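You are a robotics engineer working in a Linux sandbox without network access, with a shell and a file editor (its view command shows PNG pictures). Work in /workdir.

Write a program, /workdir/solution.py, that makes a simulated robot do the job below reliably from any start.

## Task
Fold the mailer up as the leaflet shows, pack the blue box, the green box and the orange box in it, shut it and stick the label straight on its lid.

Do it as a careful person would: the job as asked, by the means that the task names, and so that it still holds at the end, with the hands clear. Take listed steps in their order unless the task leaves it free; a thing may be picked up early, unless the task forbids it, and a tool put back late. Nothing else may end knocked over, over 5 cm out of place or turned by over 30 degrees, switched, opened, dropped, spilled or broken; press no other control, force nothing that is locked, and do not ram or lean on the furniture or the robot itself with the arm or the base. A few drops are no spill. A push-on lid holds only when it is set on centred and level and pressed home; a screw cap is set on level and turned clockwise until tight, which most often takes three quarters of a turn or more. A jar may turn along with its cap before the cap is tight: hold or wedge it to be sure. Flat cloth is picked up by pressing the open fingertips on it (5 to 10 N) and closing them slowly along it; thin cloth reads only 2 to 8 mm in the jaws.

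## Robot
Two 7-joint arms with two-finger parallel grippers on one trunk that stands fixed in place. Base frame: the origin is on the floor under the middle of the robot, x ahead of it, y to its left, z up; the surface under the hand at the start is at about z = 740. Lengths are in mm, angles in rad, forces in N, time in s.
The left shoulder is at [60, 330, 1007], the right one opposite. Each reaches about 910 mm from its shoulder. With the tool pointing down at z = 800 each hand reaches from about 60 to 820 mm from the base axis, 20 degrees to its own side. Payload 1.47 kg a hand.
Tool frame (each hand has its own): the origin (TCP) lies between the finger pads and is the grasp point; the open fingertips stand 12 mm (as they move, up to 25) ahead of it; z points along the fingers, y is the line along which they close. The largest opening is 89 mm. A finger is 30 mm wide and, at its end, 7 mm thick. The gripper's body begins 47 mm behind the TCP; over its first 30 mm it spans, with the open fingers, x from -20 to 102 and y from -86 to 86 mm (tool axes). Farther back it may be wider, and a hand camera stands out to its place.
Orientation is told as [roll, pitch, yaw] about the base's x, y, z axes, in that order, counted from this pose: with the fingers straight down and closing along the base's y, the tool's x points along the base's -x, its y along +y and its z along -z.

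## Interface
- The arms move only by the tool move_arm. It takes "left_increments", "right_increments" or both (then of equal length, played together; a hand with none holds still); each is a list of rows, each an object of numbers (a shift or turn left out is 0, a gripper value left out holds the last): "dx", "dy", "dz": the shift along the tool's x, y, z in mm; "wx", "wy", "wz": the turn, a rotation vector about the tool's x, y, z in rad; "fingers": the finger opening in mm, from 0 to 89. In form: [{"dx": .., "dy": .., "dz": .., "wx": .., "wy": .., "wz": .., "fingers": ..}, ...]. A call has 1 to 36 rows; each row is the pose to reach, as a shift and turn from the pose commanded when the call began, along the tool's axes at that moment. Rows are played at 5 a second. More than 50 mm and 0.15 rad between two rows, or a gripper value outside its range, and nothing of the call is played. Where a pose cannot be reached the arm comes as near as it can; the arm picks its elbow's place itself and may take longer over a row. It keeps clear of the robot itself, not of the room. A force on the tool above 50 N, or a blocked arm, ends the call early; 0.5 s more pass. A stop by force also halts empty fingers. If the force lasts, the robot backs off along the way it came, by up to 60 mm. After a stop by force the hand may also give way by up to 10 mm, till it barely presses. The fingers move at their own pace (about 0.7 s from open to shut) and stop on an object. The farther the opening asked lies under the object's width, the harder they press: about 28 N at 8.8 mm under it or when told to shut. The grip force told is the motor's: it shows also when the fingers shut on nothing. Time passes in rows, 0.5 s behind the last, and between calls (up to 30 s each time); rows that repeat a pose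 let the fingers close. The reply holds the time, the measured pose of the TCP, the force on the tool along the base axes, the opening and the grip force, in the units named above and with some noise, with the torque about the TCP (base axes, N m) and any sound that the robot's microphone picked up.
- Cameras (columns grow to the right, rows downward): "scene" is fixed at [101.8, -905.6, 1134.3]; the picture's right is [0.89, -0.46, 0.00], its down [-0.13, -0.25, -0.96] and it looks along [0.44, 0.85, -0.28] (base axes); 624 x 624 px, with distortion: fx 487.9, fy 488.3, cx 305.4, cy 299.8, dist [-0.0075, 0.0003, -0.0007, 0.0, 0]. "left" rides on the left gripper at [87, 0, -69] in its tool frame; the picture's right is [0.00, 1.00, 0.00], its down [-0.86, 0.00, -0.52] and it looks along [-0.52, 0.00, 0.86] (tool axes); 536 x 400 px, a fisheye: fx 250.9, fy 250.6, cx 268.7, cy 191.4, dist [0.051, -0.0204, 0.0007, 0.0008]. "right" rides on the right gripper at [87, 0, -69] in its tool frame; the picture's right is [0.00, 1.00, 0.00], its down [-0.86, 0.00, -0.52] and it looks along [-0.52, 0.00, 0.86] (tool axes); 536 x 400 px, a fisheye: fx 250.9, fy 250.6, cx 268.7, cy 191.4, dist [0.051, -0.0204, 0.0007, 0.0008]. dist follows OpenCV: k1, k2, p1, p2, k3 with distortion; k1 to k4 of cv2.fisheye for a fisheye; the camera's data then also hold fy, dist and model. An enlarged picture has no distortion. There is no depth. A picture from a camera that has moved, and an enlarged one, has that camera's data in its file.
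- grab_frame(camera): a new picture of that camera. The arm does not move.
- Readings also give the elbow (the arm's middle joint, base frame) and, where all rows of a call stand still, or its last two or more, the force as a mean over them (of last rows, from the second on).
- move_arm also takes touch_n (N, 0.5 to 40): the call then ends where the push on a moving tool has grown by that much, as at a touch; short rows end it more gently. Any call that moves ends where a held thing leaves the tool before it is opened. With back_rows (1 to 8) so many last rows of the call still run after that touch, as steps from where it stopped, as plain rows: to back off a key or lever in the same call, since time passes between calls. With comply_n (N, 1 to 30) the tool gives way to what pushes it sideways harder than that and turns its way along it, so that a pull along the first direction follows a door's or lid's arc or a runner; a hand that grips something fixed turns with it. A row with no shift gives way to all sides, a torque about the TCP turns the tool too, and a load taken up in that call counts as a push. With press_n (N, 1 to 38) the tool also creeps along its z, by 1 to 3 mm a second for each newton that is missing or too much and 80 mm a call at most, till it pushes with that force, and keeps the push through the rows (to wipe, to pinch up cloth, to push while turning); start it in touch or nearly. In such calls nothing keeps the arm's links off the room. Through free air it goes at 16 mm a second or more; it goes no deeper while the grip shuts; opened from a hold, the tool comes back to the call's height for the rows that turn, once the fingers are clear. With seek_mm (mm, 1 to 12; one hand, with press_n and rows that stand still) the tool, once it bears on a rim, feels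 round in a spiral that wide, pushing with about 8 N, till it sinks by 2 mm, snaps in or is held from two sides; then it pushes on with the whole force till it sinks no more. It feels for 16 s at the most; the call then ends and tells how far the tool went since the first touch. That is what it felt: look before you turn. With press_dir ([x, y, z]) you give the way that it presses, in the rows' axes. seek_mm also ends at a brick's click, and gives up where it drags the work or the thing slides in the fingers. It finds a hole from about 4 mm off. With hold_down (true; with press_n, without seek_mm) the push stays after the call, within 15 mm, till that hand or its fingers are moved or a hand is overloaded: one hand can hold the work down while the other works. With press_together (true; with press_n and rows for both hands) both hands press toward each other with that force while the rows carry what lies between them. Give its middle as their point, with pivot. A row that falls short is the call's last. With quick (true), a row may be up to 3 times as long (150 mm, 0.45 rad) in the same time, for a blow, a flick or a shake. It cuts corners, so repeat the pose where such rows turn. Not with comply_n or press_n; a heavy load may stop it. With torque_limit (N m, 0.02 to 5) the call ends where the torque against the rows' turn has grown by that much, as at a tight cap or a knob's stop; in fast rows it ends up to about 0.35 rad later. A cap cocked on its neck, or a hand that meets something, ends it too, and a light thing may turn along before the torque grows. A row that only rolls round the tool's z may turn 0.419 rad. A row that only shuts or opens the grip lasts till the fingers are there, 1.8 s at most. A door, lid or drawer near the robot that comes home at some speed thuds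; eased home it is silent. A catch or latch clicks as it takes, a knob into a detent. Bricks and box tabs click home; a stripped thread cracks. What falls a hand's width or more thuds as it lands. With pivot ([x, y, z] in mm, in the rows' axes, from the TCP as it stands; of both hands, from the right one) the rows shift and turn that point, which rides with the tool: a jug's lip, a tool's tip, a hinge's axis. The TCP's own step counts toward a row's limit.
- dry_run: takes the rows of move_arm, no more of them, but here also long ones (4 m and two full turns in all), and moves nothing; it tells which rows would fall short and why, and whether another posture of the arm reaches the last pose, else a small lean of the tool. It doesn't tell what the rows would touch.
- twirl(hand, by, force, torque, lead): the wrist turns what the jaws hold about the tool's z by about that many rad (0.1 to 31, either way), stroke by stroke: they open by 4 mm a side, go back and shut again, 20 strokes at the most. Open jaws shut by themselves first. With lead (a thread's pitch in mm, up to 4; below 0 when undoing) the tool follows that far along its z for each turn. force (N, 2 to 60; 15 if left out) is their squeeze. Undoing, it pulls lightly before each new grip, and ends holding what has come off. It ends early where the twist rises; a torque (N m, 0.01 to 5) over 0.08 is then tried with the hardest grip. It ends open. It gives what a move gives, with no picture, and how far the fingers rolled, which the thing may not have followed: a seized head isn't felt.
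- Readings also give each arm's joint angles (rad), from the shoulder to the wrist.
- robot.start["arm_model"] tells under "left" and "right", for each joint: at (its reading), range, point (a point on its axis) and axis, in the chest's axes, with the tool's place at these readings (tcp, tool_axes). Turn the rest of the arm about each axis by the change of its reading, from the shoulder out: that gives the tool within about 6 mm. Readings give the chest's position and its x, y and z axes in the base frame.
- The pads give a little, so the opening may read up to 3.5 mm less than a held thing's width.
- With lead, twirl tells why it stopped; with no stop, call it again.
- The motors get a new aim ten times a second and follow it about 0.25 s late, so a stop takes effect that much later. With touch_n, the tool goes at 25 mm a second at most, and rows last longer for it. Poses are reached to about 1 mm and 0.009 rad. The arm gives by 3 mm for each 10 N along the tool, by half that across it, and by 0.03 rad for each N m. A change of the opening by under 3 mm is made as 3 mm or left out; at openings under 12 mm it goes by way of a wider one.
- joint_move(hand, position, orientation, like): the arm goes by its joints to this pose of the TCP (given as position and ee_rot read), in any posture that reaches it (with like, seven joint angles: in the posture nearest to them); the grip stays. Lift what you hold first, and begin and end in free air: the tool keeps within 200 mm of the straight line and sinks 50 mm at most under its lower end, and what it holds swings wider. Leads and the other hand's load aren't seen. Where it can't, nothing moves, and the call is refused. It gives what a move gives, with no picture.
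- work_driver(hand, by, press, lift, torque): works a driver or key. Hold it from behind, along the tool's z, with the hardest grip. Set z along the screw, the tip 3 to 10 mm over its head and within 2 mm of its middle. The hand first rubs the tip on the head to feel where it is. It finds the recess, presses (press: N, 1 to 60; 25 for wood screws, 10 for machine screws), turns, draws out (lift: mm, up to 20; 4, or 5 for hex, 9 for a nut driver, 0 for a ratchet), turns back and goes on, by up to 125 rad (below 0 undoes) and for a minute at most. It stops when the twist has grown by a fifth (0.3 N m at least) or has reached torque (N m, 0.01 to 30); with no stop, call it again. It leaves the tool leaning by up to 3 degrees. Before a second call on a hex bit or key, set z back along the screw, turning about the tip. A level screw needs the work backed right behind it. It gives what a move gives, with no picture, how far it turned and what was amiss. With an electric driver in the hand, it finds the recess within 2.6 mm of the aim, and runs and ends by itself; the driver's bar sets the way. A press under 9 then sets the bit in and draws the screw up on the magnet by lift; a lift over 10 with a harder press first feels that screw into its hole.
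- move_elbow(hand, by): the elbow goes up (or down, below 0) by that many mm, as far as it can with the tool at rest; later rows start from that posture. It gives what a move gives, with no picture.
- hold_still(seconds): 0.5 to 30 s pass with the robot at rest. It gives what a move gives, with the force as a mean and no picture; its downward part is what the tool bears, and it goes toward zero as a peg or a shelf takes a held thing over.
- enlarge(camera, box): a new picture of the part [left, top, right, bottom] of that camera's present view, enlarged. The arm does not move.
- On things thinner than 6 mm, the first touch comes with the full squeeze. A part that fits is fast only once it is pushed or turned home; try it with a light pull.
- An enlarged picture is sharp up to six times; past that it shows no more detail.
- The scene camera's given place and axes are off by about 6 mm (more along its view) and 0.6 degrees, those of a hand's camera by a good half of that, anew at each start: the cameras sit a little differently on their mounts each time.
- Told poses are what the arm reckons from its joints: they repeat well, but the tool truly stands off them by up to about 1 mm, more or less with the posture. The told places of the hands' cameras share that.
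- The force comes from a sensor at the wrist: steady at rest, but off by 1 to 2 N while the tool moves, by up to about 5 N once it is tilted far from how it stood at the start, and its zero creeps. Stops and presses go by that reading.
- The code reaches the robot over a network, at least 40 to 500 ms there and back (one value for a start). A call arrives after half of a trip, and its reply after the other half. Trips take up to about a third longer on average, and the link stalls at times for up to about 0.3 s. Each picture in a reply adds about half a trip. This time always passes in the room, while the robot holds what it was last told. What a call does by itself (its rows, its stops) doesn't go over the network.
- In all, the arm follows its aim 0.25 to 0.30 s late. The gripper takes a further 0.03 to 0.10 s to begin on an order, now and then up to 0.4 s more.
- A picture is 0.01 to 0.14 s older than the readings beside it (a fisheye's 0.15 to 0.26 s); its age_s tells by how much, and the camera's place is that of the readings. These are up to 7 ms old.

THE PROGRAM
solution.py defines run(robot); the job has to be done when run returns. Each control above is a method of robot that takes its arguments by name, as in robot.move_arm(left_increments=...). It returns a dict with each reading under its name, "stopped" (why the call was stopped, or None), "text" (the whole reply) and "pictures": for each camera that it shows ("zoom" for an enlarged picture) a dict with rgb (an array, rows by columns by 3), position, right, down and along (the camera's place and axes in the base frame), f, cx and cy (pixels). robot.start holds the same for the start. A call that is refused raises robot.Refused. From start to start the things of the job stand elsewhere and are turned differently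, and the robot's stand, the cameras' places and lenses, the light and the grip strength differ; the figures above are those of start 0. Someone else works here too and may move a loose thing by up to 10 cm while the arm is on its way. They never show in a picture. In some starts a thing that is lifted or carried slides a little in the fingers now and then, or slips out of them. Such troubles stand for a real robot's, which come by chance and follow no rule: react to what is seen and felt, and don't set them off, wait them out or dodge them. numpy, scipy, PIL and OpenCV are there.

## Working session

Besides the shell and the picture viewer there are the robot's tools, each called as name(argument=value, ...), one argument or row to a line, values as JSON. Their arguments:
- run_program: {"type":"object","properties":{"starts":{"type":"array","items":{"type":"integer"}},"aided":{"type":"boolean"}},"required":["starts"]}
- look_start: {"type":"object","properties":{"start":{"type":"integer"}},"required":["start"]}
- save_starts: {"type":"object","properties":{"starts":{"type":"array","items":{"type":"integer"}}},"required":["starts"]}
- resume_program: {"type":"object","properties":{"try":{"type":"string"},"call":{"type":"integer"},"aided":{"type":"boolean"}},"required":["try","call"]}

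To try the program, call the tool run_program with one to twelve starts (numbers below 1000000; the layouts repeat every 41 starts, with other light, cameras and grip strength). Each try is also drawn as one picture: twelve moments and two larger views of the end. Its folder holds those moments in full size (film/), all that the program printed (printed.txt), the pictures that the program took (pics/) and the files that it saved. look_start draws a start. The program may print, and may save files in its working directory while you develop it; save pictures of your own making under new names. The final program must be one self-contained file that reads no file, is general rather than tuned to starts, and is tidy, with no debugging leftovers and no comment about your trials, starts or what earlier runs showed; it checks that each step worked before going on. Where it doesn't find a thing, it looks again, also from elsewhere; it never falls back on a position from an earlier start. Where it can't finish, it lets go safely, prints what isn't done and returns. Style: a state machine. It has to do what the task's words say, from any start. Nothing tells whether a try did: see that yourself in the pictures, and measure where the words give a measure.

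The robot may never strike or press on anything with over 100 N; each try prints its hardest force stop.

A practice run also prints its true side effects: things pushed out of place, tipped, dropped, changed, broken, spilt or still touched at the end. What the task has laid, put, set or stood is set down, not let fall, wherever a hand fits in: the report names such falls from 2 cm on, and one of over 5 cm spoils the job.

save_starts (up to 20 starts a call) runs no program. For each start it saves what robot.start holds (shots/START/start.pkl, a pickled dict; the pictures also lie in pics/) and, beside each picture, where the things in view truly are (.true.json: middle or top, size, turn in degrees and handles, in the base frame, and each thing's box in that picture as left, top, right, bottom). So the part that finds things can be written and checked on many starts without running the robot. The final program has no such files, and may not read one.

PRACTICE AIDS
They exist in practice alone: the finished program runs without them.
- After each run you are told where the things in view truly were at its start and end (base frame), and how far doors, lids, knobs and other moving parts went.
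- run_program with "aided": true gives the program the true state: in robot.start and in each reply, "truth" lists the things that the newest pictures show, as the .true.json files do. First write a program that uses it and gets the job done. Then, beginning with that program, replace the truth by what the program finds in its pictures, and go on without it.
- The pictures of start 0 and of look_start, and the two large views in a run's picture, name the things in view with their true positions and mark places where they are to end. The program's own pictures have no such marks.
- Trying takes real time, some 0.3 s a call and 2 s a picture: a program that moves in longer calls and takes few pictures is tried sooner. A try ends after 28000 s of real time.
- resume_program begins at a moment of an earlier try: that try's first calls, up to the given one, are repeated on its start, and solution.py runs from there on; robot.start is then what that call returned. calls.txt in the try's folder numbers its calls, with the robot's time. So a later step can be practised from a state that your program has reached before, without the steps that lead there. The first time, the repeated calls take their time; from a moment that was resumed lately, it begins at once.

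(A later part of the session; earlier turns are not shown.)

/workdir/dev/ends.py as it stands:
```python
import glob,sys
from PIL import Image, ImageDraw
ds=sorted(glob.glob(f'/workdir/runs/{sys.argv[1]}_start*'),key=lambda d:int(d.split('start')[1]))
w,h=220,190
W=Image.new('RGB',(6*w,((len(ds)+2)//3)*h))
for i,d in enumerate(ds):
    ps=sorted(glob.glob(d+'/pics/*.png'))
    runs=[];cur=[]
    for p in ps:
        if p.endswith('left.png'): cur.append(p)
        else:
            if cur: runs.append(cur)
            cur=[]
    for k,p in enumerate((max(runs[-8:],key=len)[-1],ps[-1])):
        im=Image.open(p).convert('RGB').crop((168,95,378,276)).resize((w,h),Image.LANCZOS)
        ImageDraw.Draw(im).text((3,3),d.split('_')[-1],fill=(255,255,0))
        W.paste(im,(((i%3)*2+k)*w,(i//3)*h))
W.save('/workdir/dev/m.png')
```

View /workdir/dev/m.png

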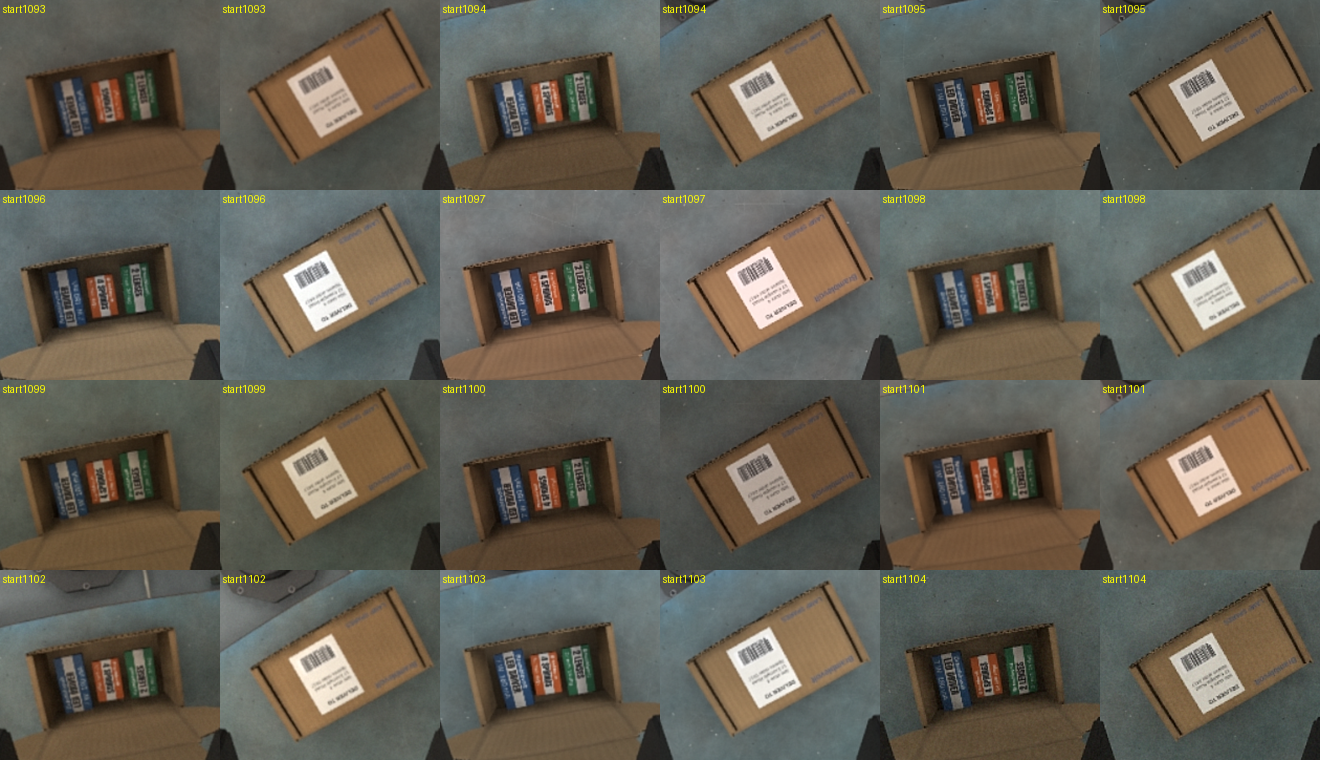

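run_program(
  starts=[1105,1107,1108,1109,1110,1111,1112,1113,1114,1115,1116,1117],
)

```text
start 1105: the program ran to its end; ended at 1584 s after 658 calls; force stops 0; side effects: none; picture: runs/082_start1105/film.png
truly, at the start (base frame, mm): mailer middle [379.0, -92.0, 741.0], turned -65.0 degrees; blue box middle [345.0, 207.0, 748.0], turned 50.0 degrees; mailer inside top [382.0, -91.0, 743.0], turned -65.0 degrees; green box middle [519.0, 248.0, 748.0], turned -148.0 degrees; orange box middle [696.0, 100.0, 748.0], turned -151.0 degrees; label middle [528.0, -329.0, 800.0], turned -76.0 degrees; mailer left lid wing middle [489.0, 78.0, 741.0], turned to 0.0 degrees (shut 90.0, open 0.0); mailer left back ear middle [409.0, 46.0, 741.0], turned to 0.0 degrees (shut 90.0, open 0.0); mailer left inner wall middle [293.0, 95.0, 741.0], turned to -0.0 degrees (shut 90.0, open 0.0); mailer left wall top middle [308.0, 60.0, 741.0], turned to -0.0 degrees (shut 90.0, open 0.0); mailer left outer wall middle [325.0, 25.0, 741.0], turned to -0.0 degrees (shut 90.0, open 0.0); mailer right outer wall middle [433.0, -209.0, 741.0], turned to -0.0 degrees (shut 90.0, open 0.0); mailer right wall top middle [449.0, -245.0, 741.0], turned to -0.0 degrees (shut 90.0, open 0.0); mailer right front ear middle [348.0, -230.0, 741.0], turned to -0.0 degrees (shut 90.0, open 0.0); mailer right inner wall middle [465.0, -279.0, 741.0], turned to -0.0 degrees (shut 90.0, open 0.0); mailer lid middle [535.0, -20.0, 741.0], turned to -0.0 degrees (shut 90.0, open 0.0)
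truly, at the end (base frame, mm): label middle [455.0, 11.0, 812.0], turned -91.0 degrees; label feeder middle [575.0, -318.0, 775.0], turned -76.0 degrees; mailer left wall top middle [458.0, 121.0, 813.0], turned to 88.6 degrees (shut 90.0, open 0.0)
truly, parts that move: mailer left lid wing turns from 90 (shut) to 0 (open) degrees: 0 at the start, 0 to 168.2 on the way, 94.3 at the end; mailer left back ear turns from 90 (shut) to 0 (open) degrees: 0 at the start, 0 to 167.6 on the way, 89.5 at the end; mailer left inner wall turns from 90 (shut) to 0 (open) degrees: -0 at the start, -0 to 109 on the way, 90.8 at the end; mailer left wall top turns from 90 (shut) to 0 (open) degrees: -0 at the start, -0 to 91.7 on the way, 88.6 at the end; mailer left outer wall turns from 90 (shut) to 0 (open) degrees: -0 at the start, -0 to 90.3 on the way, 89.6 at the end; mailer right outer wall turns from 90 (shut) to 0 (open) degrees: -0 at the start, -0 to 90.4 on the way, 89.6 at the end; mailer right wall top turns from 90 (shut) to 0 (open) degrees: -0 at the start, -0 to 92.7 on the way, 91.4 at the end; mailer right front ear turns from 90 (shut) to 0 (open) degrees: -0 at the start, -8.5 to 161.6 on the way, 89.5 at the end

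start 1107: the program ran to its end; ended at 1669 s after 745 calls; force stops 0; side effects: none; picture: runs/082_start1107/film.png
truly, at the start (base frame, mm): mailer middle [548.0, 49.0, 741.0], turned -75.0 degrees; blue box middle [349.0, 196.0, 748.0], turned -137.0 degrees; mailer inside top [551.0, 50.0, 743.0], turned -75.0 degrees; green box middle [393.0, 336.0, 748.0], turned 143.0 degrees; orange box middle [633.0, 289.0, 748.0], turned -100.0 degrees; label middle [330.0, -302.0, 800.0], turned -73.0 degrees; mailer right front ear middle [495.0, -82.0, 741.0], turned to -0.0 degrees (shut 90.0, open 0.0); mailer front wall middle [464.0, 26.0, 741.0], turned to 0.0 degrees (shut 90.0, open 0.0); mailer right outer wall middle [582.0, -75.0, 741.0], turned to -0.0 degrees (shut 90.0, open 0.0); mailer right wall top middle [592.0, -113.0, 741.0], turned to -0.0 degrees (shut 90.0, open 0.0); mailer left inner wall middle [493.0, 248.0, 741.0], turned to -0.0 degrees (shut 90.0, open 0.0); mailer right inner wall middle [602.0, -149.0, 741.0], turned to -0.0 degrees (shut 90.0, open 0.0); mailer left wall top middle [503.0, 211.0, 741.0], turned to -0.0 degrees (shut 90.0, open 0.0); label feeder middle [376.0, -288.0, 775.0], turned -73.0 degrees; mailer left outer wall middle [514.0, 174.0, 741.0], turned to -0.0 degrees (shut 90.0, open 0.0); mailer left front ear middle [435.0, 135.0, 741.0], turned to -0.0 degrees (shut 90.0, open 0.0)
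truly, at the end (base frame, mm): label middle [457.0, 10.0, 812.0], turned -91.0 degrees; label feeder middle [376.0, -288.0, 775.0], turned -73.0 degrees; mailer left wall top middle [459.0, 121.0, 813.0], turned to 86.6 degrees (shut 90.0, open 0.0)
truly, parts that move: mailer right front ear turns from 90 (shut) to 0 (open) degrees: -0 at the start, -8.4 to 161.4 on the way, 89.5 at the end; mailer front wall turns from 90 (shut) to 0 (open) degrees: 0 at the start, 0 to 139.2 on the way, 89.3 at the end; mailer right outer wall turns from 90 (shut) to 0 (open) degrees: -0 at the start, -0 to 90.4 on the way, 89.6 at the end; mailer right wall top turns from 90 (shut) to 0 (open) degrees: -0 at the start, -0 to 92 on the way, 90.6 at the end; mailer left inner wall turns from 90 (shut) to 0 (open) degrees: -0 at the start, -0 to 109.6 on the way, 92.8 at the end; mailer right inner wall turns from 90 (shut) to 0 (open) degrees: -0 at the start, -0 to 110.2 on the way, 88.8 at the end; mailer left wall top turns from 90 (shut) to 0 (open) degrees: -0 at the start, -0 to 91.6 on the way, 86.6 at the end; mailer left outer wall turns from 90 (shut) to 0 (open) degrees: -0 at the start, -0 to 90.1 on the way, 89.6 at the end
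Trying to make room: the green box has slipped from the fingers.
Trying to pack the boxes: the green box has slipped from the fingers.

start 1108: the program ran to its end; ended at 1573 s after 668 calls; force stops 0; side effects: none; picture: runs/082_start1108/film.png
truly, at the start (base frame, mm): mailer middle [494.0, -115.0, 741.0], turned -33.0 degrees; blue box middle [450.0, 351.0, 748.0], turned 19.0 degrees; mailer inside top [496.0, -112.0, 743.0], turned -33.0 degrees; green box middle [568.0, 275.0, 748.0], turned 18.0 degrees; orange box middle [408.0, 198.0, 748.0], turned -169.0 degrees; label middle [446.0, -440.0, 800.0], turned -70.0 degrees; mailer left lid wing middle [496.0, 87.0, 741.0], turned to 0.0 degrees (shut 90.0, open 0.0); mailer left back ear middle [445.0, 18.0, 741.0], turned to 0.0 degrees (shut 90.0, open 0.0); mailer front wall middle [447.0, -188.0, 741.0], turned to 0.0 degrees (shut 90.0, open 0.0); mailer left front ear middle [353.0, -126.0, 741.0], turned to -0.0 degrees (shut 90.0, open 0.0); mailer lid middle [587.0, 30.0, 741.0], turned to -0.0 degrees (shut 90.0, open 0.0); mailer left outer wall middle [386.0, -46.0, 741.0], turned to -0.0 degrees (shut 90.0, open 0.0); mailer left wall top middle [353.0, -25.0, 741.0], turned to -0.0 degrees (shut 90.0, open 0.0); mailer left inner wall middle [321.0, -4.0, 741.0], turned to -0.0 degrees (shut 90.0, open 0.0); mailer right front ear middle [543.0, -248.0, 741.0], turned to -0.0 degrees (shut 90.0, open 0.0); mailer tuck flap middle [631.0, 98.0, 741.0], turned to -0.0 degrees (shut 90.0, open 0.0)
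truly, at the end (base frame, mm): mailer middle [457.0, 32.0, 741.0], turned -91.0 degrees; label middle [457.0, 12.0, 812.0], turned -92.0 degrees; label feeder middle [491.0, -423.0, 775.0], turned -70.0 degrees; mailer left wall top middle [458.0, 122.0, 813.0], turned to 90.2 degrees (shut 90.0, open 0.0)
truly, parts that move: mailer left lid wing turns from 90 (shut) to 0 (open) degrees: 0 at the start, 0 to 165.9 on the way, 92.9 at the end; mailer left back ear turns from 90 (shut) to 0 (open) degrees: 0 at the start, 0 to 166.1 on the way, 89.5 at the end; mailer front wall turns from 90 (shut) to 0 (open) degrees: 0 at the start, 0 to 138.7 on the way, 89.3 at the end; mailer left front ear turns from 90 (shut) to 0 (open) degrees: -0 at the start, -7.4 to 159.7 on the way, 89.5 at the end; mailer lid turns from 90 (shut) to 0 (open) degrees: -0 at the start, -4 to 91.5 on the way, 91.5 at the end; mailer left outer wall turns from 90 (shut) to 0 (open) degrees: -0 at the start, -0 to 90.3 on the way, 89.6 at the end; mailer left wall top turns from 90 (shut) to 0 (open) degrees: -0 at the start, -0 to 93.1 on the way, 90.2 at the end; mailer left inner wall turns from 90 (shut) to 0 (open) degrees: -0 at the start, -0 to 109.4 on the way, 89.2 at the end

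start 1109: the program ran to its end; ended at 1619 s after 669 calls; force stops 0; side effects: none; picture: runs/082_start1109/film.png
truly, at the start (base frame, mm): mailer middle [397.0, 21.0, 741.0], turned -94.0 degrees; blue box middle [382.0, 446.0, 748.0], turned 178.0 degrees; mailer inside top [401.0, 20.0, 743.0], turned -94.0 degrees; green box middle [332.0, 324.0, 748.0], turned 17.0 degrees; orange box middle [476.0, 324.0, 748.0], turned 42.0 degrees; label middle [483.0, -234.0, 800.0], turned -122.0 degrees; mailer back wall middle [484.0, 15.0, 741.0], turned to -0.0 degrees (shut 90.0, open 0.0); mailer right back ear middle [474.0, -98.0, 741.0], turned to 0.0 degrees (shut 90.0, open 0.0); mailer right outer wall middle [388.0, -108.0, 741.0], turned to -0.0 degrees (shut 90.0, open 0.0); mailer lid middle [569.0, 9.0, 741.0], turned to -0.0 degrees (shut 90.0, open 0.0); mailer right lid wing middle [560.0, -99.0, 741.0], turned to 0.0 degrees (shut 90.0, open 0.0); mailer right wall top middle [385.0, -147.0, 741.0], turned to -0.0 degrees (shut 90.0, open 0.0); mailer left inner wall middle [411.0, 226.0, 741.0], turned to -0.0 degrees (shut 90.0, open 0.0); mailer front wall middle [310.0, 27.0, 741.0], turned to 0.0 degrees (shut 90.0, open 0.0); mailer left back ear middle [490.0, 127.0, 741.0], turned to 0.0 degrees (shut 90.0, open 0.0); mailer right front ear middle [303.0, -86.0, 741.0], turned to -0.0 degrees (shut 90.0, open 0.0)
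truly, at the end (base frame, mm): mailer middle [458.0, 25.0, 741.0], turned -91.0 degrees; label middle [457.0, 6.0, 812.0], turned -91.0 degrees; label feeder middle [524.0, -259.0, 775.0], turned -122.0 degrees; mailer left wall top middle [460.0, 115.0, 813.0], turned to 88.6 degrees (shut 90.0, open 0.0)
truly, parts that move: mailer back wall turns from 90 (shut) to 0 (open) degrees: -0 at the start, -0.1 to 91.1 on the way, 91.1 at the end; mailer right back ear turns from 90 (shut) to 0 (open) degrees: 0 at the start, 0 to 167.1 on the way, 89.5 at the end; mailer right outer wall turns from 90 (shut) to 0 (open) degrees: -0 at the start, -0 to 90.4 on the way, 89.6 at the end; mailer lid turns from 90 (shut) to 0 (open) degrees: -0 at the start, -4 to 91.5 on the way, 91.5 at the end; mailer right lid wing turns from 90 (shut) to 0 (open) degrees: 0 at the start, 0 to 167.2 on the way, 93.8 at the end; mailer right wall top turns from 90 (shut) to 0 (open) degrees: -0 at the start, -0.1 to 89.4 on the way, 87.9 at the end; mailer left inner wall turns from 90 (shut) to 0 (open) degrees: -0 at the start, -0 to 109.6 on the way, 90.8 at the end; mailer front wall turns from 90 (shut) to 0 (open) degrees: 0 at the start, 0 to 138.1 on the way, 89.3 at the end

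start 1110: the program ran to its end; ended at 1446 s after 658 calls; force stops 0; side effects: none; picture: runs/082_start1110/film.png
truly, at the start (base frame, mm): mailer middle [378.0, -86.0, 741.0], turned -112.0 degrees; blue box middle [590.0, 234.0, 748.0], turned -171.0 degrees; mailer inside top [382.0, -88.0, 743.0], turned -112.0 degrees; green box middle [375.0, 220.0, 748.0], turned -152.0 degrees; orange box middle [395.0, 314.0, 748.0], turned 23.0 degrees; label middle [566.0, -366.0, 800.0], turned -68.0 degrees; mailer back wall middle [459.0, -119.0, 741.0], turned to -0.0 degrees (shut 90.0, open 0.0); mailer front wall middle [298.0, -54.0, 741.0], turned to 0.0 degrees (shut 90.0, open 0.0); mailer right outer wall middle [330.0, -206.0, 741.0], turned to -0.0 degrees (shut 90.0, open 0.0); mailer right back ear middle [415.0, -223.0, 741.0], turned to 0.0 degrees (shut 90.0, open 0.0); mailer right front ear middle [257.0, -159.0, 741.0], turned to -0.0 degrees (shut 90.0, open 0.0); mailer right wall top middle [316.0, -242.0, 741.0], turned to -0.0 degrees (shut 90.0, open 0.0); mailer left outer wall middle [426.0, 34.0, 741.0], turned to -0.0 degrees (shut 90.0, open 0.0); mailer left back ear middle [500.0, -13.0, 741.0], turned to 0.0 degrees (shut 90.0, open 0.0); mailer left inner wall middle [455.0, 105.0, 741.0], turned to -0.0 degrees (shut 90.0, open 0.0); mailer lid middle [538.0, -150.0, 741.0], turned to -0.0 degrees (shut 90.0, open 0.0)
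truly, at the end (base frame, mm): label middle [457.0, 17.0, 812.0], turned -91.0 degrees; label feeder middle [611.0, -347.0, 775.0], turned -68.0 degrees; mailer left wall top middle [459.0, 126.0, 813.0], turned to 90.2 degrees (shut 90.0, open 0.0)
truly, parts that move: mailer back wall turns from 90 (shut) to 0 (open) degrees: -0 at the start, -0.1 to 91.1 on the way, 91.1 at the end; mailer front wall turns from 90 (shut) to 0 (open) degrees: 0 at the start, 0 to 140.7 on the way, 89.3 at the end; mailer right outer wall turns from 90 (shut) to 0 (open) degrees: -0 at the start, -0.1 to 90.4 on the way, 89.6 at the end; mailer right back ear turns from 90 (shut) to 0 (open) degrees: 0 at the start, 0 to 166.6 on the way, 89.5 at the end; mailer right front ear turns from 90 (shut) to 0 (open) degrees: -0 at the start, -11.7 to 158.2 on the way, 89.5 at the end; mailer right wall top turns from 90 (shut) to 0 (open) degrees: -0 at the start, -0 to 92.6 on the way, 91 at the end; mailer left outer wall turns from 90 (shut) to 0 (open) degrees: -0 at the start, -0 to 90.3 on the way, 89.6 at the end; mailer left back ear turns from 90 (shut) to 0 (open) degrees: 0 at the start, 0 to 166 on the way, 89.5 at the end

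start 1111: the program ran to its end; ended at 1485 s after 665 calls; force stops 0; side effects: none; picture: runs/082_start1111/film.png
truly, at the start (base frame, mm): mailer middle [456.0, 66.0, 741.0], turned -86.0 degrees; blue box middle [428.0, 402.0, 748.0], turned -52.0 degrees; mailer inside top [460.0, 66.0, 743.0], turned -86.0 degrees; green box middle [547.0, 429.0, 748.0], turned 31.0 degrees; orange box middle [612.0, 285.0, 748.0], turned -41.0 degrees; label middle [445.0, -289.0, 800.0], turned -123.0 degrees; mailer right outer wall middle [464.0, -63.0, 741.0], turned to -0.0 degrees (shut 90.0, open 0.0); mailer right wall top middle [467.0, -102.0, 741.0], turned to -0.0 degrees (shut 90.0, open 0.0); mailer right back ear middle [549.0, -41.0, 741.0], turned to 0.0 degrees (shut 90.0, open 0.0); mailer right front ear middle [378.0, -53.0, 741.0], turned to -0.0 degrees (shut 90.0, open 0.0); mailer back wall middle [542.0, 72.0, 741.0], turned to -0.0 degrees (shut 90.0, open 0.0); mailer front wall middle [369.0, 60.0, 741.0], turned to 0.0 degrees (shut 90.0, open 0.0); mailer right inner wall middle [469.0, -140.0, 741.0], turned to -0.0 degrees (shut 90.0, open 0.0); mailer left inner wall middle [442.0, 271.0, 741.0], turned to -0.0 degrees (shut 90.0, open 0.0); mailer right lid wing middle [634.0, -31.0, 741.0], turned to 0.0 degrees (shut 90.0, open 0.0); mailer lid middle [628.0, 77.0, 741.0], turned to -0.0 degrees (shut 90.0, open 0.0)
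truly, at the end (base frame, mm): mailer middle [460.0, 32.0, 741.0], turned -90.0 degrees; label middle [459.0, 12.0, 812.0], turned -90.0 degrees; label feeder middle [486.0, -315.0, 775.0], turned -123.0 degrees; mailer left wall top middle [460.0, 122.0, 812.0], turned to 90.7 degrees (shut 90.0, open 0.0)
truly, parts that move: mailer right outer wall turns from 90 (shut) to 0 (open) degrees: -0 at the start, -0 to 90.4 on the way, 89.6 at the end; mailer right wall top turns from 90 (shut) to 0 (open) degrees: -0 at the start, -0.1 to 94.2 on the way, 93 at the end; mailer right back ear turns from 90 (shut) to 0 (open) degrees: 0 at the start, 0 to 168 on the way, 89.5 at the end; mailer right front ear turns from 90 (shut) to 0 (open) degrees: -0 at the start, -7.8 to 159.3 on the way, 89.5 at the end; mailer back wall turns from 90 (shut) to 0 (open) degrees: -0 at the start, -0.1 to 91.1 on the way, 91.1 at the end; mailer front wall turns from 90 (shut) to 0 (open) degrees: 0 at the start, 0 to 138.9 on the way, 89.3 at the end; mailer right inner wall turns from 90 (shut) to 0 (open) degrees: -0 at the start, -0 to 110 on the way, 86.4 at the end; mailer left inner wall turns from 90 (shut) to 0 (open) degrees: -0 at the start, -0 to 109.6 on the way, 88.7 at the end

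start 1112: the program ran to its end; ended at 1493 s after 654 calls; force stops 0; side effects: none; picture: runs/082_start1112/film.png
truly, at the start (base frame, mm): mailer middle [449.0, -124.0, 742.0], turned 123.0 degrees; blue box middle [398.0, 158.0, 748.0], turned 171.0 degrees; mailer inside top [445.0, -126.0, 743.0], turned 123.0 degrees; green box middle [636.0, 221.0, 748.0], turned -16.0 degrees; orange box middle [622.0, 297.0, 748.0], turned -177.0 degrees; label middle [476.0, -427.0, 800.0], turned -60.0 degrees; mailer right front ear middle [459.0, 17.0, 742.0], turned to -0.0 degrees (shut 90.0, open 0.0); mailer right inner wall middle [337.0, 49.0, 742.0], turned to -0.0 degrees (shut 90.0, open 0.0); mailer right wall top middle [357.0, 17.0, 742.0], turned to -0.0 degrees (shut 90.0, open 0.0); mailer right outer wall middle [378.0, -16.0, 742.0], turned to 0.0 degrees (shut 90.0, open 0.0); mailer back wall middle [376.0, -171.0, 742.0], turned to -0.0 degrees (shut 90.0, open 0.0); mailer front wall middle [521.0, -76.0, 742.0], turned to 0.0 degrees (shut 90.0, open 0.0); mailer left back ear middle [438.0, -265.0, 742.0], turned to 0.0 degrees (shut 90.0, open 0.0); mailer left outer wall middle [519.0, -232.0, 742.0], turned to 0.1 degrees (shut 90.0, open 0.0); mailer right back ear middle [316.0, -76.0, 742.0], turned to 0.1 degrees (shut 90.0, open 0.0); mailer lid middle [304.0, -218.0, 742.0], turned to 0.0 degrees (shut 90.0, open 0.0)
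truly, at the end (base frame, mm): mailer middle [460.0, 30.0, 741.0], turned -90.0 degrees; label middle [459.0, 10.0, 812.0], turned -91.0 degrees; label feeder middle [519.0, -403.0, 775.0], turned -60.0 degrees; mailer left wall top middle [461.0, 120.0, 813.0], turned to 88.3 degrees (shut 90.0, open 0.0)
truly, parts that move: mailer right front ear turns from 90 (shut) to 0 (open) degrees: -0 at the start, -4.7 to 160.6 on the way, 89.5 at the end; mailer right inner wall turns from 90 (shut) to 0 (open) degrees: -0 at the start, -0 to 110 on the way, 93.9 at the end; mailer right wall top turns from 90 (shut) to 0 (open) degrees: -0 at the start, -0 to 87.1 on the way, 85.5 at the end; mailer right outer wall turns from 90 (shut) to 0 (open) degrees: 0 at the start, 0 to 90.4 on the way, 89.6 at the end; mailer back wall turns from 90 (shut) to 0 (open) degrees: -0 at the start, -0.1 to 91.1 on the way, 91.1 at the end; mailer front wall turns from 90 (shut) to 0 (open) degrees: 0 at the start, 0 to 137.2 on the way, 89.3 at the end; mailer left back ear turns from 90 (shut) to 0 (open) degrees: 0 at the start, 0 to 166.2 on the way, 89.5 at the end; mailer left outer wall turns from 90 (shut) to 0 (open) degrees: 0.1 at the start, 0 to 90.3 on the way, 89.6 at the end

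start 1113: the program ran to its end; ended at 1469 s after 663 calls; force stops 0; side effects: none; picture: runs/082_start1113/film.png
truly, at the start (base frame, mm): mailer middle [423.0, -71.0, 741.0], turned -83.0 degrees; blue box middle [543.0, 157.0, 748.0], turned 137.0 degrees; mailer inside top [427.0, -71.0, 743.0], turned -83.0 degrees; green box middle [502.0, 334.0, 748.0], turned 44.0 degrees; orange box middle [321.0, 227.0, 748.0], turned 80.0 degrees; label middle [359.0, -365.0, 800.0], turned -116.0 degrees; mailer left inner wall middle [398.0, 133.0, 741.0], turned to -0.0 degrees (shut 90.0, open 0.0); mailer left wall top middle [403.0, 95.0, 741.0], turned to -0.0 degrees (shut 90.0, open 0.0); mailer left outer wall middle [408.0, 57.0, 741.0], turned to -0.0 degrees (shut 90.0, open 0.0); mailer left back ear middle [495.0, 51.0, 741.0], turned to 0.0 degrees (shut 90.0, open 0.0); mailer left front ear middle [325.0, 30.0, 741.0], turned to -0.0 degrees (shut 90.0, open 0.0); mailer left lid wing middle [581.0, 57.0, 741.0], turned to 0.0 degrees (shut 90.0, open 0.0); mailer right outer wall middle [439.0, -200.0, 741.0], turned to -0.0 degrees (shut 90.0, open 0.0); mailer right wall top middle [443.0, -238.0, 741.0], turned to -0.0 degrees (shut 90.0, open 0.0); mailer right back ear middle [522.0, -173.0, 741.0], turned to 0.0 degrees (shut 90.0, open 0.0); mailer right front ear middle [352.0, -194.0, 741.0], turned to -0.0 degrees (shut 90.0, open 0.0)
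truly, at the end (base frame, mm): label middle [452.0, 10.0, 812.0], turned -90.0 degrees; label feeder middle [403.0, -386.0, 775.0], turned -116.0 degrees; mailer left wall top middle [456.0, 120.0, 813.0], turned to 88.9 degrees (shut 90.0, open 0.0)
truly, parts that move: mailer left inner wall turns from 90 (shut) to 0 (open) degrees: -0 at the start, -0 to 109.7 on the way, 90.5 at the end; mailer left wall top turns from 90 (shut) to 0 (open) degrees: -0 at the start, -0 to 92.5 on the way, 88.9 at the end; mailer left outer wall turns from 90 (shut) to 0 (open) degrees: -0 at the start, -0 to 90.3 on the way, 89.6 at the end; mailer left back ear turns from 90 (shut) to 0 (open) degrees: 0 at the start, 0 to 165.8 on the way, 89.5 at the end; mailer left front ear turns from 90 (shut) to 0 (open) degrees: -0 at the start, -9.8 to 158.8 on the way, 89.5 at the end; mailer left lid wing turns from 90 (shut) to 0 (open) degrees: 0 at the start, 0 to 168.4 on the way, 93.9 at the end; mailer right outer wall turns from 90 (shut) to 0 (open) degrees: -0 at the start, -0 to 90.4 on the way, 89.6 at the end; mailer right wall top turns from 90 (shut) to 0 (open) degrees: -0 at the start, -0.1 to 91.7 on the way, 90.2 at the end

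start 1114: the program ran to its end; ended at 1423 s after 656 calls; force stops 0; side effects: none; picture: runs/082_start1114/film.png
truly, at the start (base frame, mm): mailer middle [430.0, 51.0, 741.0], turned 165.0 degrees; blue box middle [561.0, 340.0, 748.0], turned 50.0 degrees; mailer inside top [429.0, 47.0, 743.0], turned 165.0 degrees; green box middle [400.0, 296.0, 748.0], turned -100.0 degrees; orange box middle [299.0, 283.0, 748.0], turned -79.0 degrees; label middle [525.0, -218.0, 800.0], turned -110.0 degrees; mailer left lid wing middle [491.0, -142.0, 741.0], turned to 0.0 degrees (shut 90.0, open 0.0); mailer lid middle [386.0, -116.0, 741.0], turned to -0.0 degrees (shut 90.0, open 0.0); mailer left back ear middle [517.0, -60.0, 741.0], turned to 0.0 degrees (shut 90.0, open 0.0); mailer back wall middle [407.0, -33.0, 741.0], turned to -0.0 degrees (shut 90.0, open 0.0); mailer tuck flap middle [365.0, -195.0, 741.0], turned to -0.0 degrees (shut 90.0, open 0.0); label feeder middle [570.0, -235.0, 775.0], turned -110.0 degrees; mailer left outer wall middle [554.0, 19.0, 741.0], turned to -0.0 degrees (shut 90.0, open 0.0); mailer right lid wing middle [281.0, -87.0, 741.0], turned to 0.0 degrees (shut 90.0, open 0.0); mailer left wall top middle [592.0, 9.0, 741.0], turned to -0.0 degrees (shut 90.0, open 0.0); mailer right back ear middle [299.0, -3.0, 741.0], turned to 0.0 degrees (shut 90.0, open 0.0)
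truly, at the end (base frame, mm): label middle [460.0, 7.0, 812.0], turned -90.0 degrees; mailer left wall top middle [459.0, 118.0, 813.0], turned to 90.0 degrees (shut 90.0, open 0.0); label feeder middle [570.0, -235.0, 775.0], turned -110.0 degrees
truly, parts that move: mailer left lid wing turns from 90 (shut) to 0 (open) degrees: 0 at the start, 0 to 167.4 on the way, 93.4 at the end; mailer lid turns from 90 (shut) to 0 (open) degrees: -0 at the start, -4.5 to 91.5 on the way, 91.5 at the end; mailer left back ear turns from 90 (shut) to 0 (open) degrees: 0 at the start, 0 to 166.3 on the way, 89.5 at the end; mailer back wall turns from 90 (shut) to 0 (open) degrees: -0 at the start, -0.1 to 91.1 on the way, 91.1 at the end; mailer tuck flap turns from 90 (shut) to 0 (open) degrees: -0 at the start, -35.8 to 116.7 on the way, 88.1 at the end; mailer left outer wall turns from 90 (shut) to 0 (open) degrees: -0 at the start, -0 to 90.3 on the way, 89.6 at the end; mailer right lid wing turns from 90 (shut) to 0 (open) degrees: 0 at the start, 0 to 167.9 on the way, 93.6 at the end; mailer left wall top turns from 90 (shut) to 0 (open) degrees: -0 at the start, -0 to 93.9 on the way, 90 at the end

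start 1115: the program ran to its end; ended at 1470 s after 652 calls; force stops 0; side effects: none; picture: runs/082_start1115/film.png
truly, at the start (base frame, mm): mailer middle [334.0, -147.0, 741.0], turned -108.0 degrees; blue box middle [331.0, 158.0, 748.0], turned 38.0 degrees; mailer inside top [337.0, -148.0, 743.0], turned -108.0 degrees; green box middle [454.0, 163.0, 748.0], turned 168.0 degrees; orange box middle [554.0, 38.0, 748.0], turned 145.0 degrees; label middle [493.0, -439.0, 800.0], turned -75.0 degrees; mailer right lid wing middle [464.0, -302.0, 741.0], turned to 0.0 degrees (shut 90.0, open 0.0); label feeder middle [540.0, -427.0, 775.0], turned -75.0 degrees; mailer left inner wall middle [397.0, 49.0, 741.0], turned to -0.0 degrees (shut 90.0, open 0.0); mailer left wall top middle [385.0, 13.0, 741.0], turned to -0.0 degrees (shut 90.0, open 0.0); mailer right back ear middle [380.0, -280.0, 741.0], turned to 0.0 degrees (shut 90.0, open 0.0); mailer lid middle [498.0, -200.0, 741.0], turned to -0.0 degrees (shut 90.0, open 0.0); mailer tuck flap middle [575.0, -225.0, 741.0], turned to -0.0 degrees (shut 90.0, open 0.0); mailer left outer wall middle [373.0, -24.0, 741.0], turned to -0.0 degrees (shut 90.0, open 0.0); mailer back wall middle [416.0, -173.0, 741.0], turned to -0.0 degrees (shut 90.0, open 0.0); mailer left back ear middle [449.0, -66.0, 741.0], turned to 0.0 degrees (shut 90.0, open 0.0)
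truly, at the end (base frame, mm): label middle [455.0, 13.0, 812.0], turned -91.0 degrees; label feeder middle [540.0, -427.0, 775.0], turned -75.0 degrees; mailer left wall top middle [457.0, 122.0, 813.0], turned to 88.0 degrees (shut 90.0, open 0.0)
truly, parts that move: mailer right lid wing turns from 90 (shut) to 0 (open) degrees: 0 at the start, 0 to 167.9 on the way, 93.8 at the end; mailer left inner wall turns from 90 (shut) to 0 (open) degrees: -0 at the start, -0 to 109.4 on the way, 91.5 at the end; mailer left wall top turns from 90 (shut) to 0 (open) degrees: -0 at the start, -0 to 91.6 on the way, 88 at the end; mailer right back ear turns from 90 (shut) to 0 (open) degrees: 0 at the start, 0 to 166.8 on the way, 89.5 at the end; mailer lid turns from 90 (shut) to 0 (open) degrees: -0 at the start, -4 to 91.5 on the way, 91.5 at the end; mailer tuck flap turns from 90 (shut) to 0 (open) degrees: -0 at the start, -35.9 to 115.5 on the way, 88.1 at the end; mailer left outer wall turns from 90 (shut) to 0 (open) degrees: -0 at the start, -0 to 90.3 on the way, 89.6 at the end; mailer back wall turns from 90 (shut) to 0 (open) degrees: -0 at the start, -0.1 to 91.1 on the way, 91.1 at the end

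start 1116: the program ran to its end; ended at 1449 s after 693 calls; force stops 0; side effects: none; picture: runs/082_start1116/film.png
truly, at the start (base frame, mm): mailer middle [439.0, -26.0, 741.0], turned -113.0 degrees; blue box middle [356.0, 183.0, 748.0], turned -140.0 degrees; mailer inside top [443.0, -27.0, 743.0], turned -113.0 degrees; green box middle [515.0, 335.0, 748.0], turned 142.0 degrees; orange box middle [618.0, 203.0, 748.0], turned 63.0 degrees; label middle [600.0, -429.0, 800.0], turned -125.0 degrees; mailer left inner wall middle [520.0, 164.0, 741.0], turned to -0.0 degrees (shut 90.0, open 0.0); mailer left wall top middle [505.0, 129.0, 741.0], turned to -0.0 degrees (shut 90.0, open 0.0); mailer left front ear middle [405.0, 112.0, 741.0], turned to -0.0 degrees (shut 90.0, open 0.0); mailer left outer wall middle [490.0, 93.0, 741.0], turned to -0.0 degrees (shut 90.0, open 0.0); mailer right outer wall middle [389.0, -144.0, 741.0], turned to -0.0 degrees (shut 90.0, open 0.0); mailer left back ear middle [562.0, 45.0, 741.0], turned to 0.0 degrees (shut 90.0, open 0.0); mailer right front ear middle [317.0, -96.0, 741.0], turned to -0.0 degrees (shut 90.0, open 0.0); mailer right wall top middle [374.0, -180.0, 741.0], turned to -0.0 degrees (shut 90.0, open 0.0); mailer front wall middle [360.0, 8.0, 741.0], turned to 0.0 degrees (shut 90.0, open 0.0); mailer right back ear middle [474.0, -163.0, 741.0], turned to 0.0 degrees (shut 90.0, open 0.0)
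truly, at the end (base frame, mm): label middle [458.0, 9.0, 812.0], turned -91.0 degrees; label feeder middle [640.0, -457.0, 775.0], turned -125.0 degrees; mailer left wall top middle [459.0, 119.0, 813.0], turned to 87.9 degrees (shut 90.0, open 0.0)
truly, parts that move: mailer left inner wall turns from 90 (shut) to 0 (open) degrees: -0 at the start, -0 to 109.6 on the way, 91.5 at the end; mailer left wall top turns from 90 (shut) to 0 (open) degrees: -0 at the start, -0 to 91.6 on the way, 87.9 at the end; mailer left front ear turns from 90 (shut) to 0 (open) degrees: -0 at the start, -9.8 to 159.4 on the way, 89.5 at the end; mailer left outer wall turns from 90 (shut) to 0 (open) degrees: -0 at the start, -0 to 90.3 on the way, 89.6 at the end; mailer right outer wall turns from 90 (shut) to 0 (open) degrees: -0 at the start, -0 to 90.4 on the way, 89.6 at the end; mailer left back ear turns from 90 (shut) to 0 (open) degrees: 0 at the start, 0 to 165.7 on the way, 89.5 at the end; mailer right front ear turns from 90 (shut) to 0 (open) degrees: -0 at the start, -9.8 to 158.1 on the way, 89.5 at the end; mailer right wall top turns from 90 (shut) to 0 (open) degrees: -0 at the start, -0 to 89.2 on the way, 88 at the end
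Trying to pack the boxes: the green box has slipped from the fingers.

start 1117: the program ran to its end; ended at 1501 s after 661 calls; force stops 0; side effects: none; picture: runs/082_start1117/film.png
truly, at the start (base frame, mm): mailer middle [642.0, 75.0, 741.0], turned 108.0 degrees; blue box middle [419.0, 327.0, 748.0], turned 165.0 degrees; mailer inside top [639.0, 74.0, 743.0], turned 108.0 degrees; green box middle [641.0, 370.0, 748.0], turned 149.0 degrees; orange box middle [459.0, 226.0, 748.0], turned -106.0 degrees; label middle [437.0, -304.0, 800.0], turned -122.0 degrees; mailer left lid wing middle [512.0, -80.0, 741.0], turned to 0.0 degrees (shut 90.0, open 0.0); mailer tuck flap middle [401.0, -3.0, 741.0], turned to -0.0 degrees (shut 90.0, open 0.0); mailer lid middle [478.0, 22.0, 741.0], turned to -0.0 degrees (shut 90.0, open 0.0); mailer left back ear middle [596.0, -58.0, 741.0], turned to 0.0 degrees (shut 90.0, open 0.0); label feeder middle [478.0, -330.0, 775.0], turned -122.0 degrees; mailer back wall middle [560.0, 49.0, 741.0], turned to -0.0 degrees (shut 90.0, open 0.0); mailer right inner wall middle [579.0, 271.0, 741.0], turned to -0.0 degrees (shut 90.0, open 0.0); mailer right wall top middle [591.0, 235.0, 741.0], turned to -0.0 degrees (shut 90.0, open 0.0); mailer right back ear middle [526.0, 156.0, 741.0], turned to 0.0 degrees (shut 90.0, open 0.0); mailer left outer wall middle [682.0, -47.0, 741.0], turned to -0.0 degrees (shut 90.0, open 0.0)
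truly, at the end (base frame, mm): label middle [459.0, 7.0, 812.0], turned -90.0 degrees; label feeder middle [478.0, -330.0, 775.0], turned -122.0 degrees; mailer left wall top middle [460.0, 117.0, 813.0], turned to 89.0 degrees (shut 90.0, open 0.0)
truly, parts that move: mailer left lid wing turns from 90 (shut) to 0 (open) degrees: 0 at the start, 0 to 167.3 on the way, 93.4 at the end; mailer tuck flap turns from 90 (shut) to 0 (open) degrees: -0 at the start, -35.9 to 116.4 on the way, 88.1 at the end; mailer lid turns from 90 (shut) to 0 (open) degrees: -0 at the start, -4.1 to 91.5 on the way, 91.5 at the end; mailer left back ear turns from 90 (shut) to 0 (open) degrees: 0 at the start, 0 to 168.1 on the way, 89.5 at the end; mailer back wall turns from 90 (shut) to 0 (open) degrees: -0 at the start, -0.1 to 91.1 on the way, 91.1 at the end; mailer right inner wall turns from 90 (shut) to 0 (open) degrees: -0 at the start, -0 to 110.1 on the way, 92.3 at the end; mailer right wall top turns from 90 (shut) to 0 (open) degrees: -0 at the start, -0 to 88.9 on the way, 87.2 at the end; mailer right back ear turns from 90 (shut) to 0 (open) degrees: 0 at the start, 0 to 165.8 on the way, 89.5 at the end
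```

```bash
cd /workdir; python dev/ends.py 082
```

```text
(no output)
```

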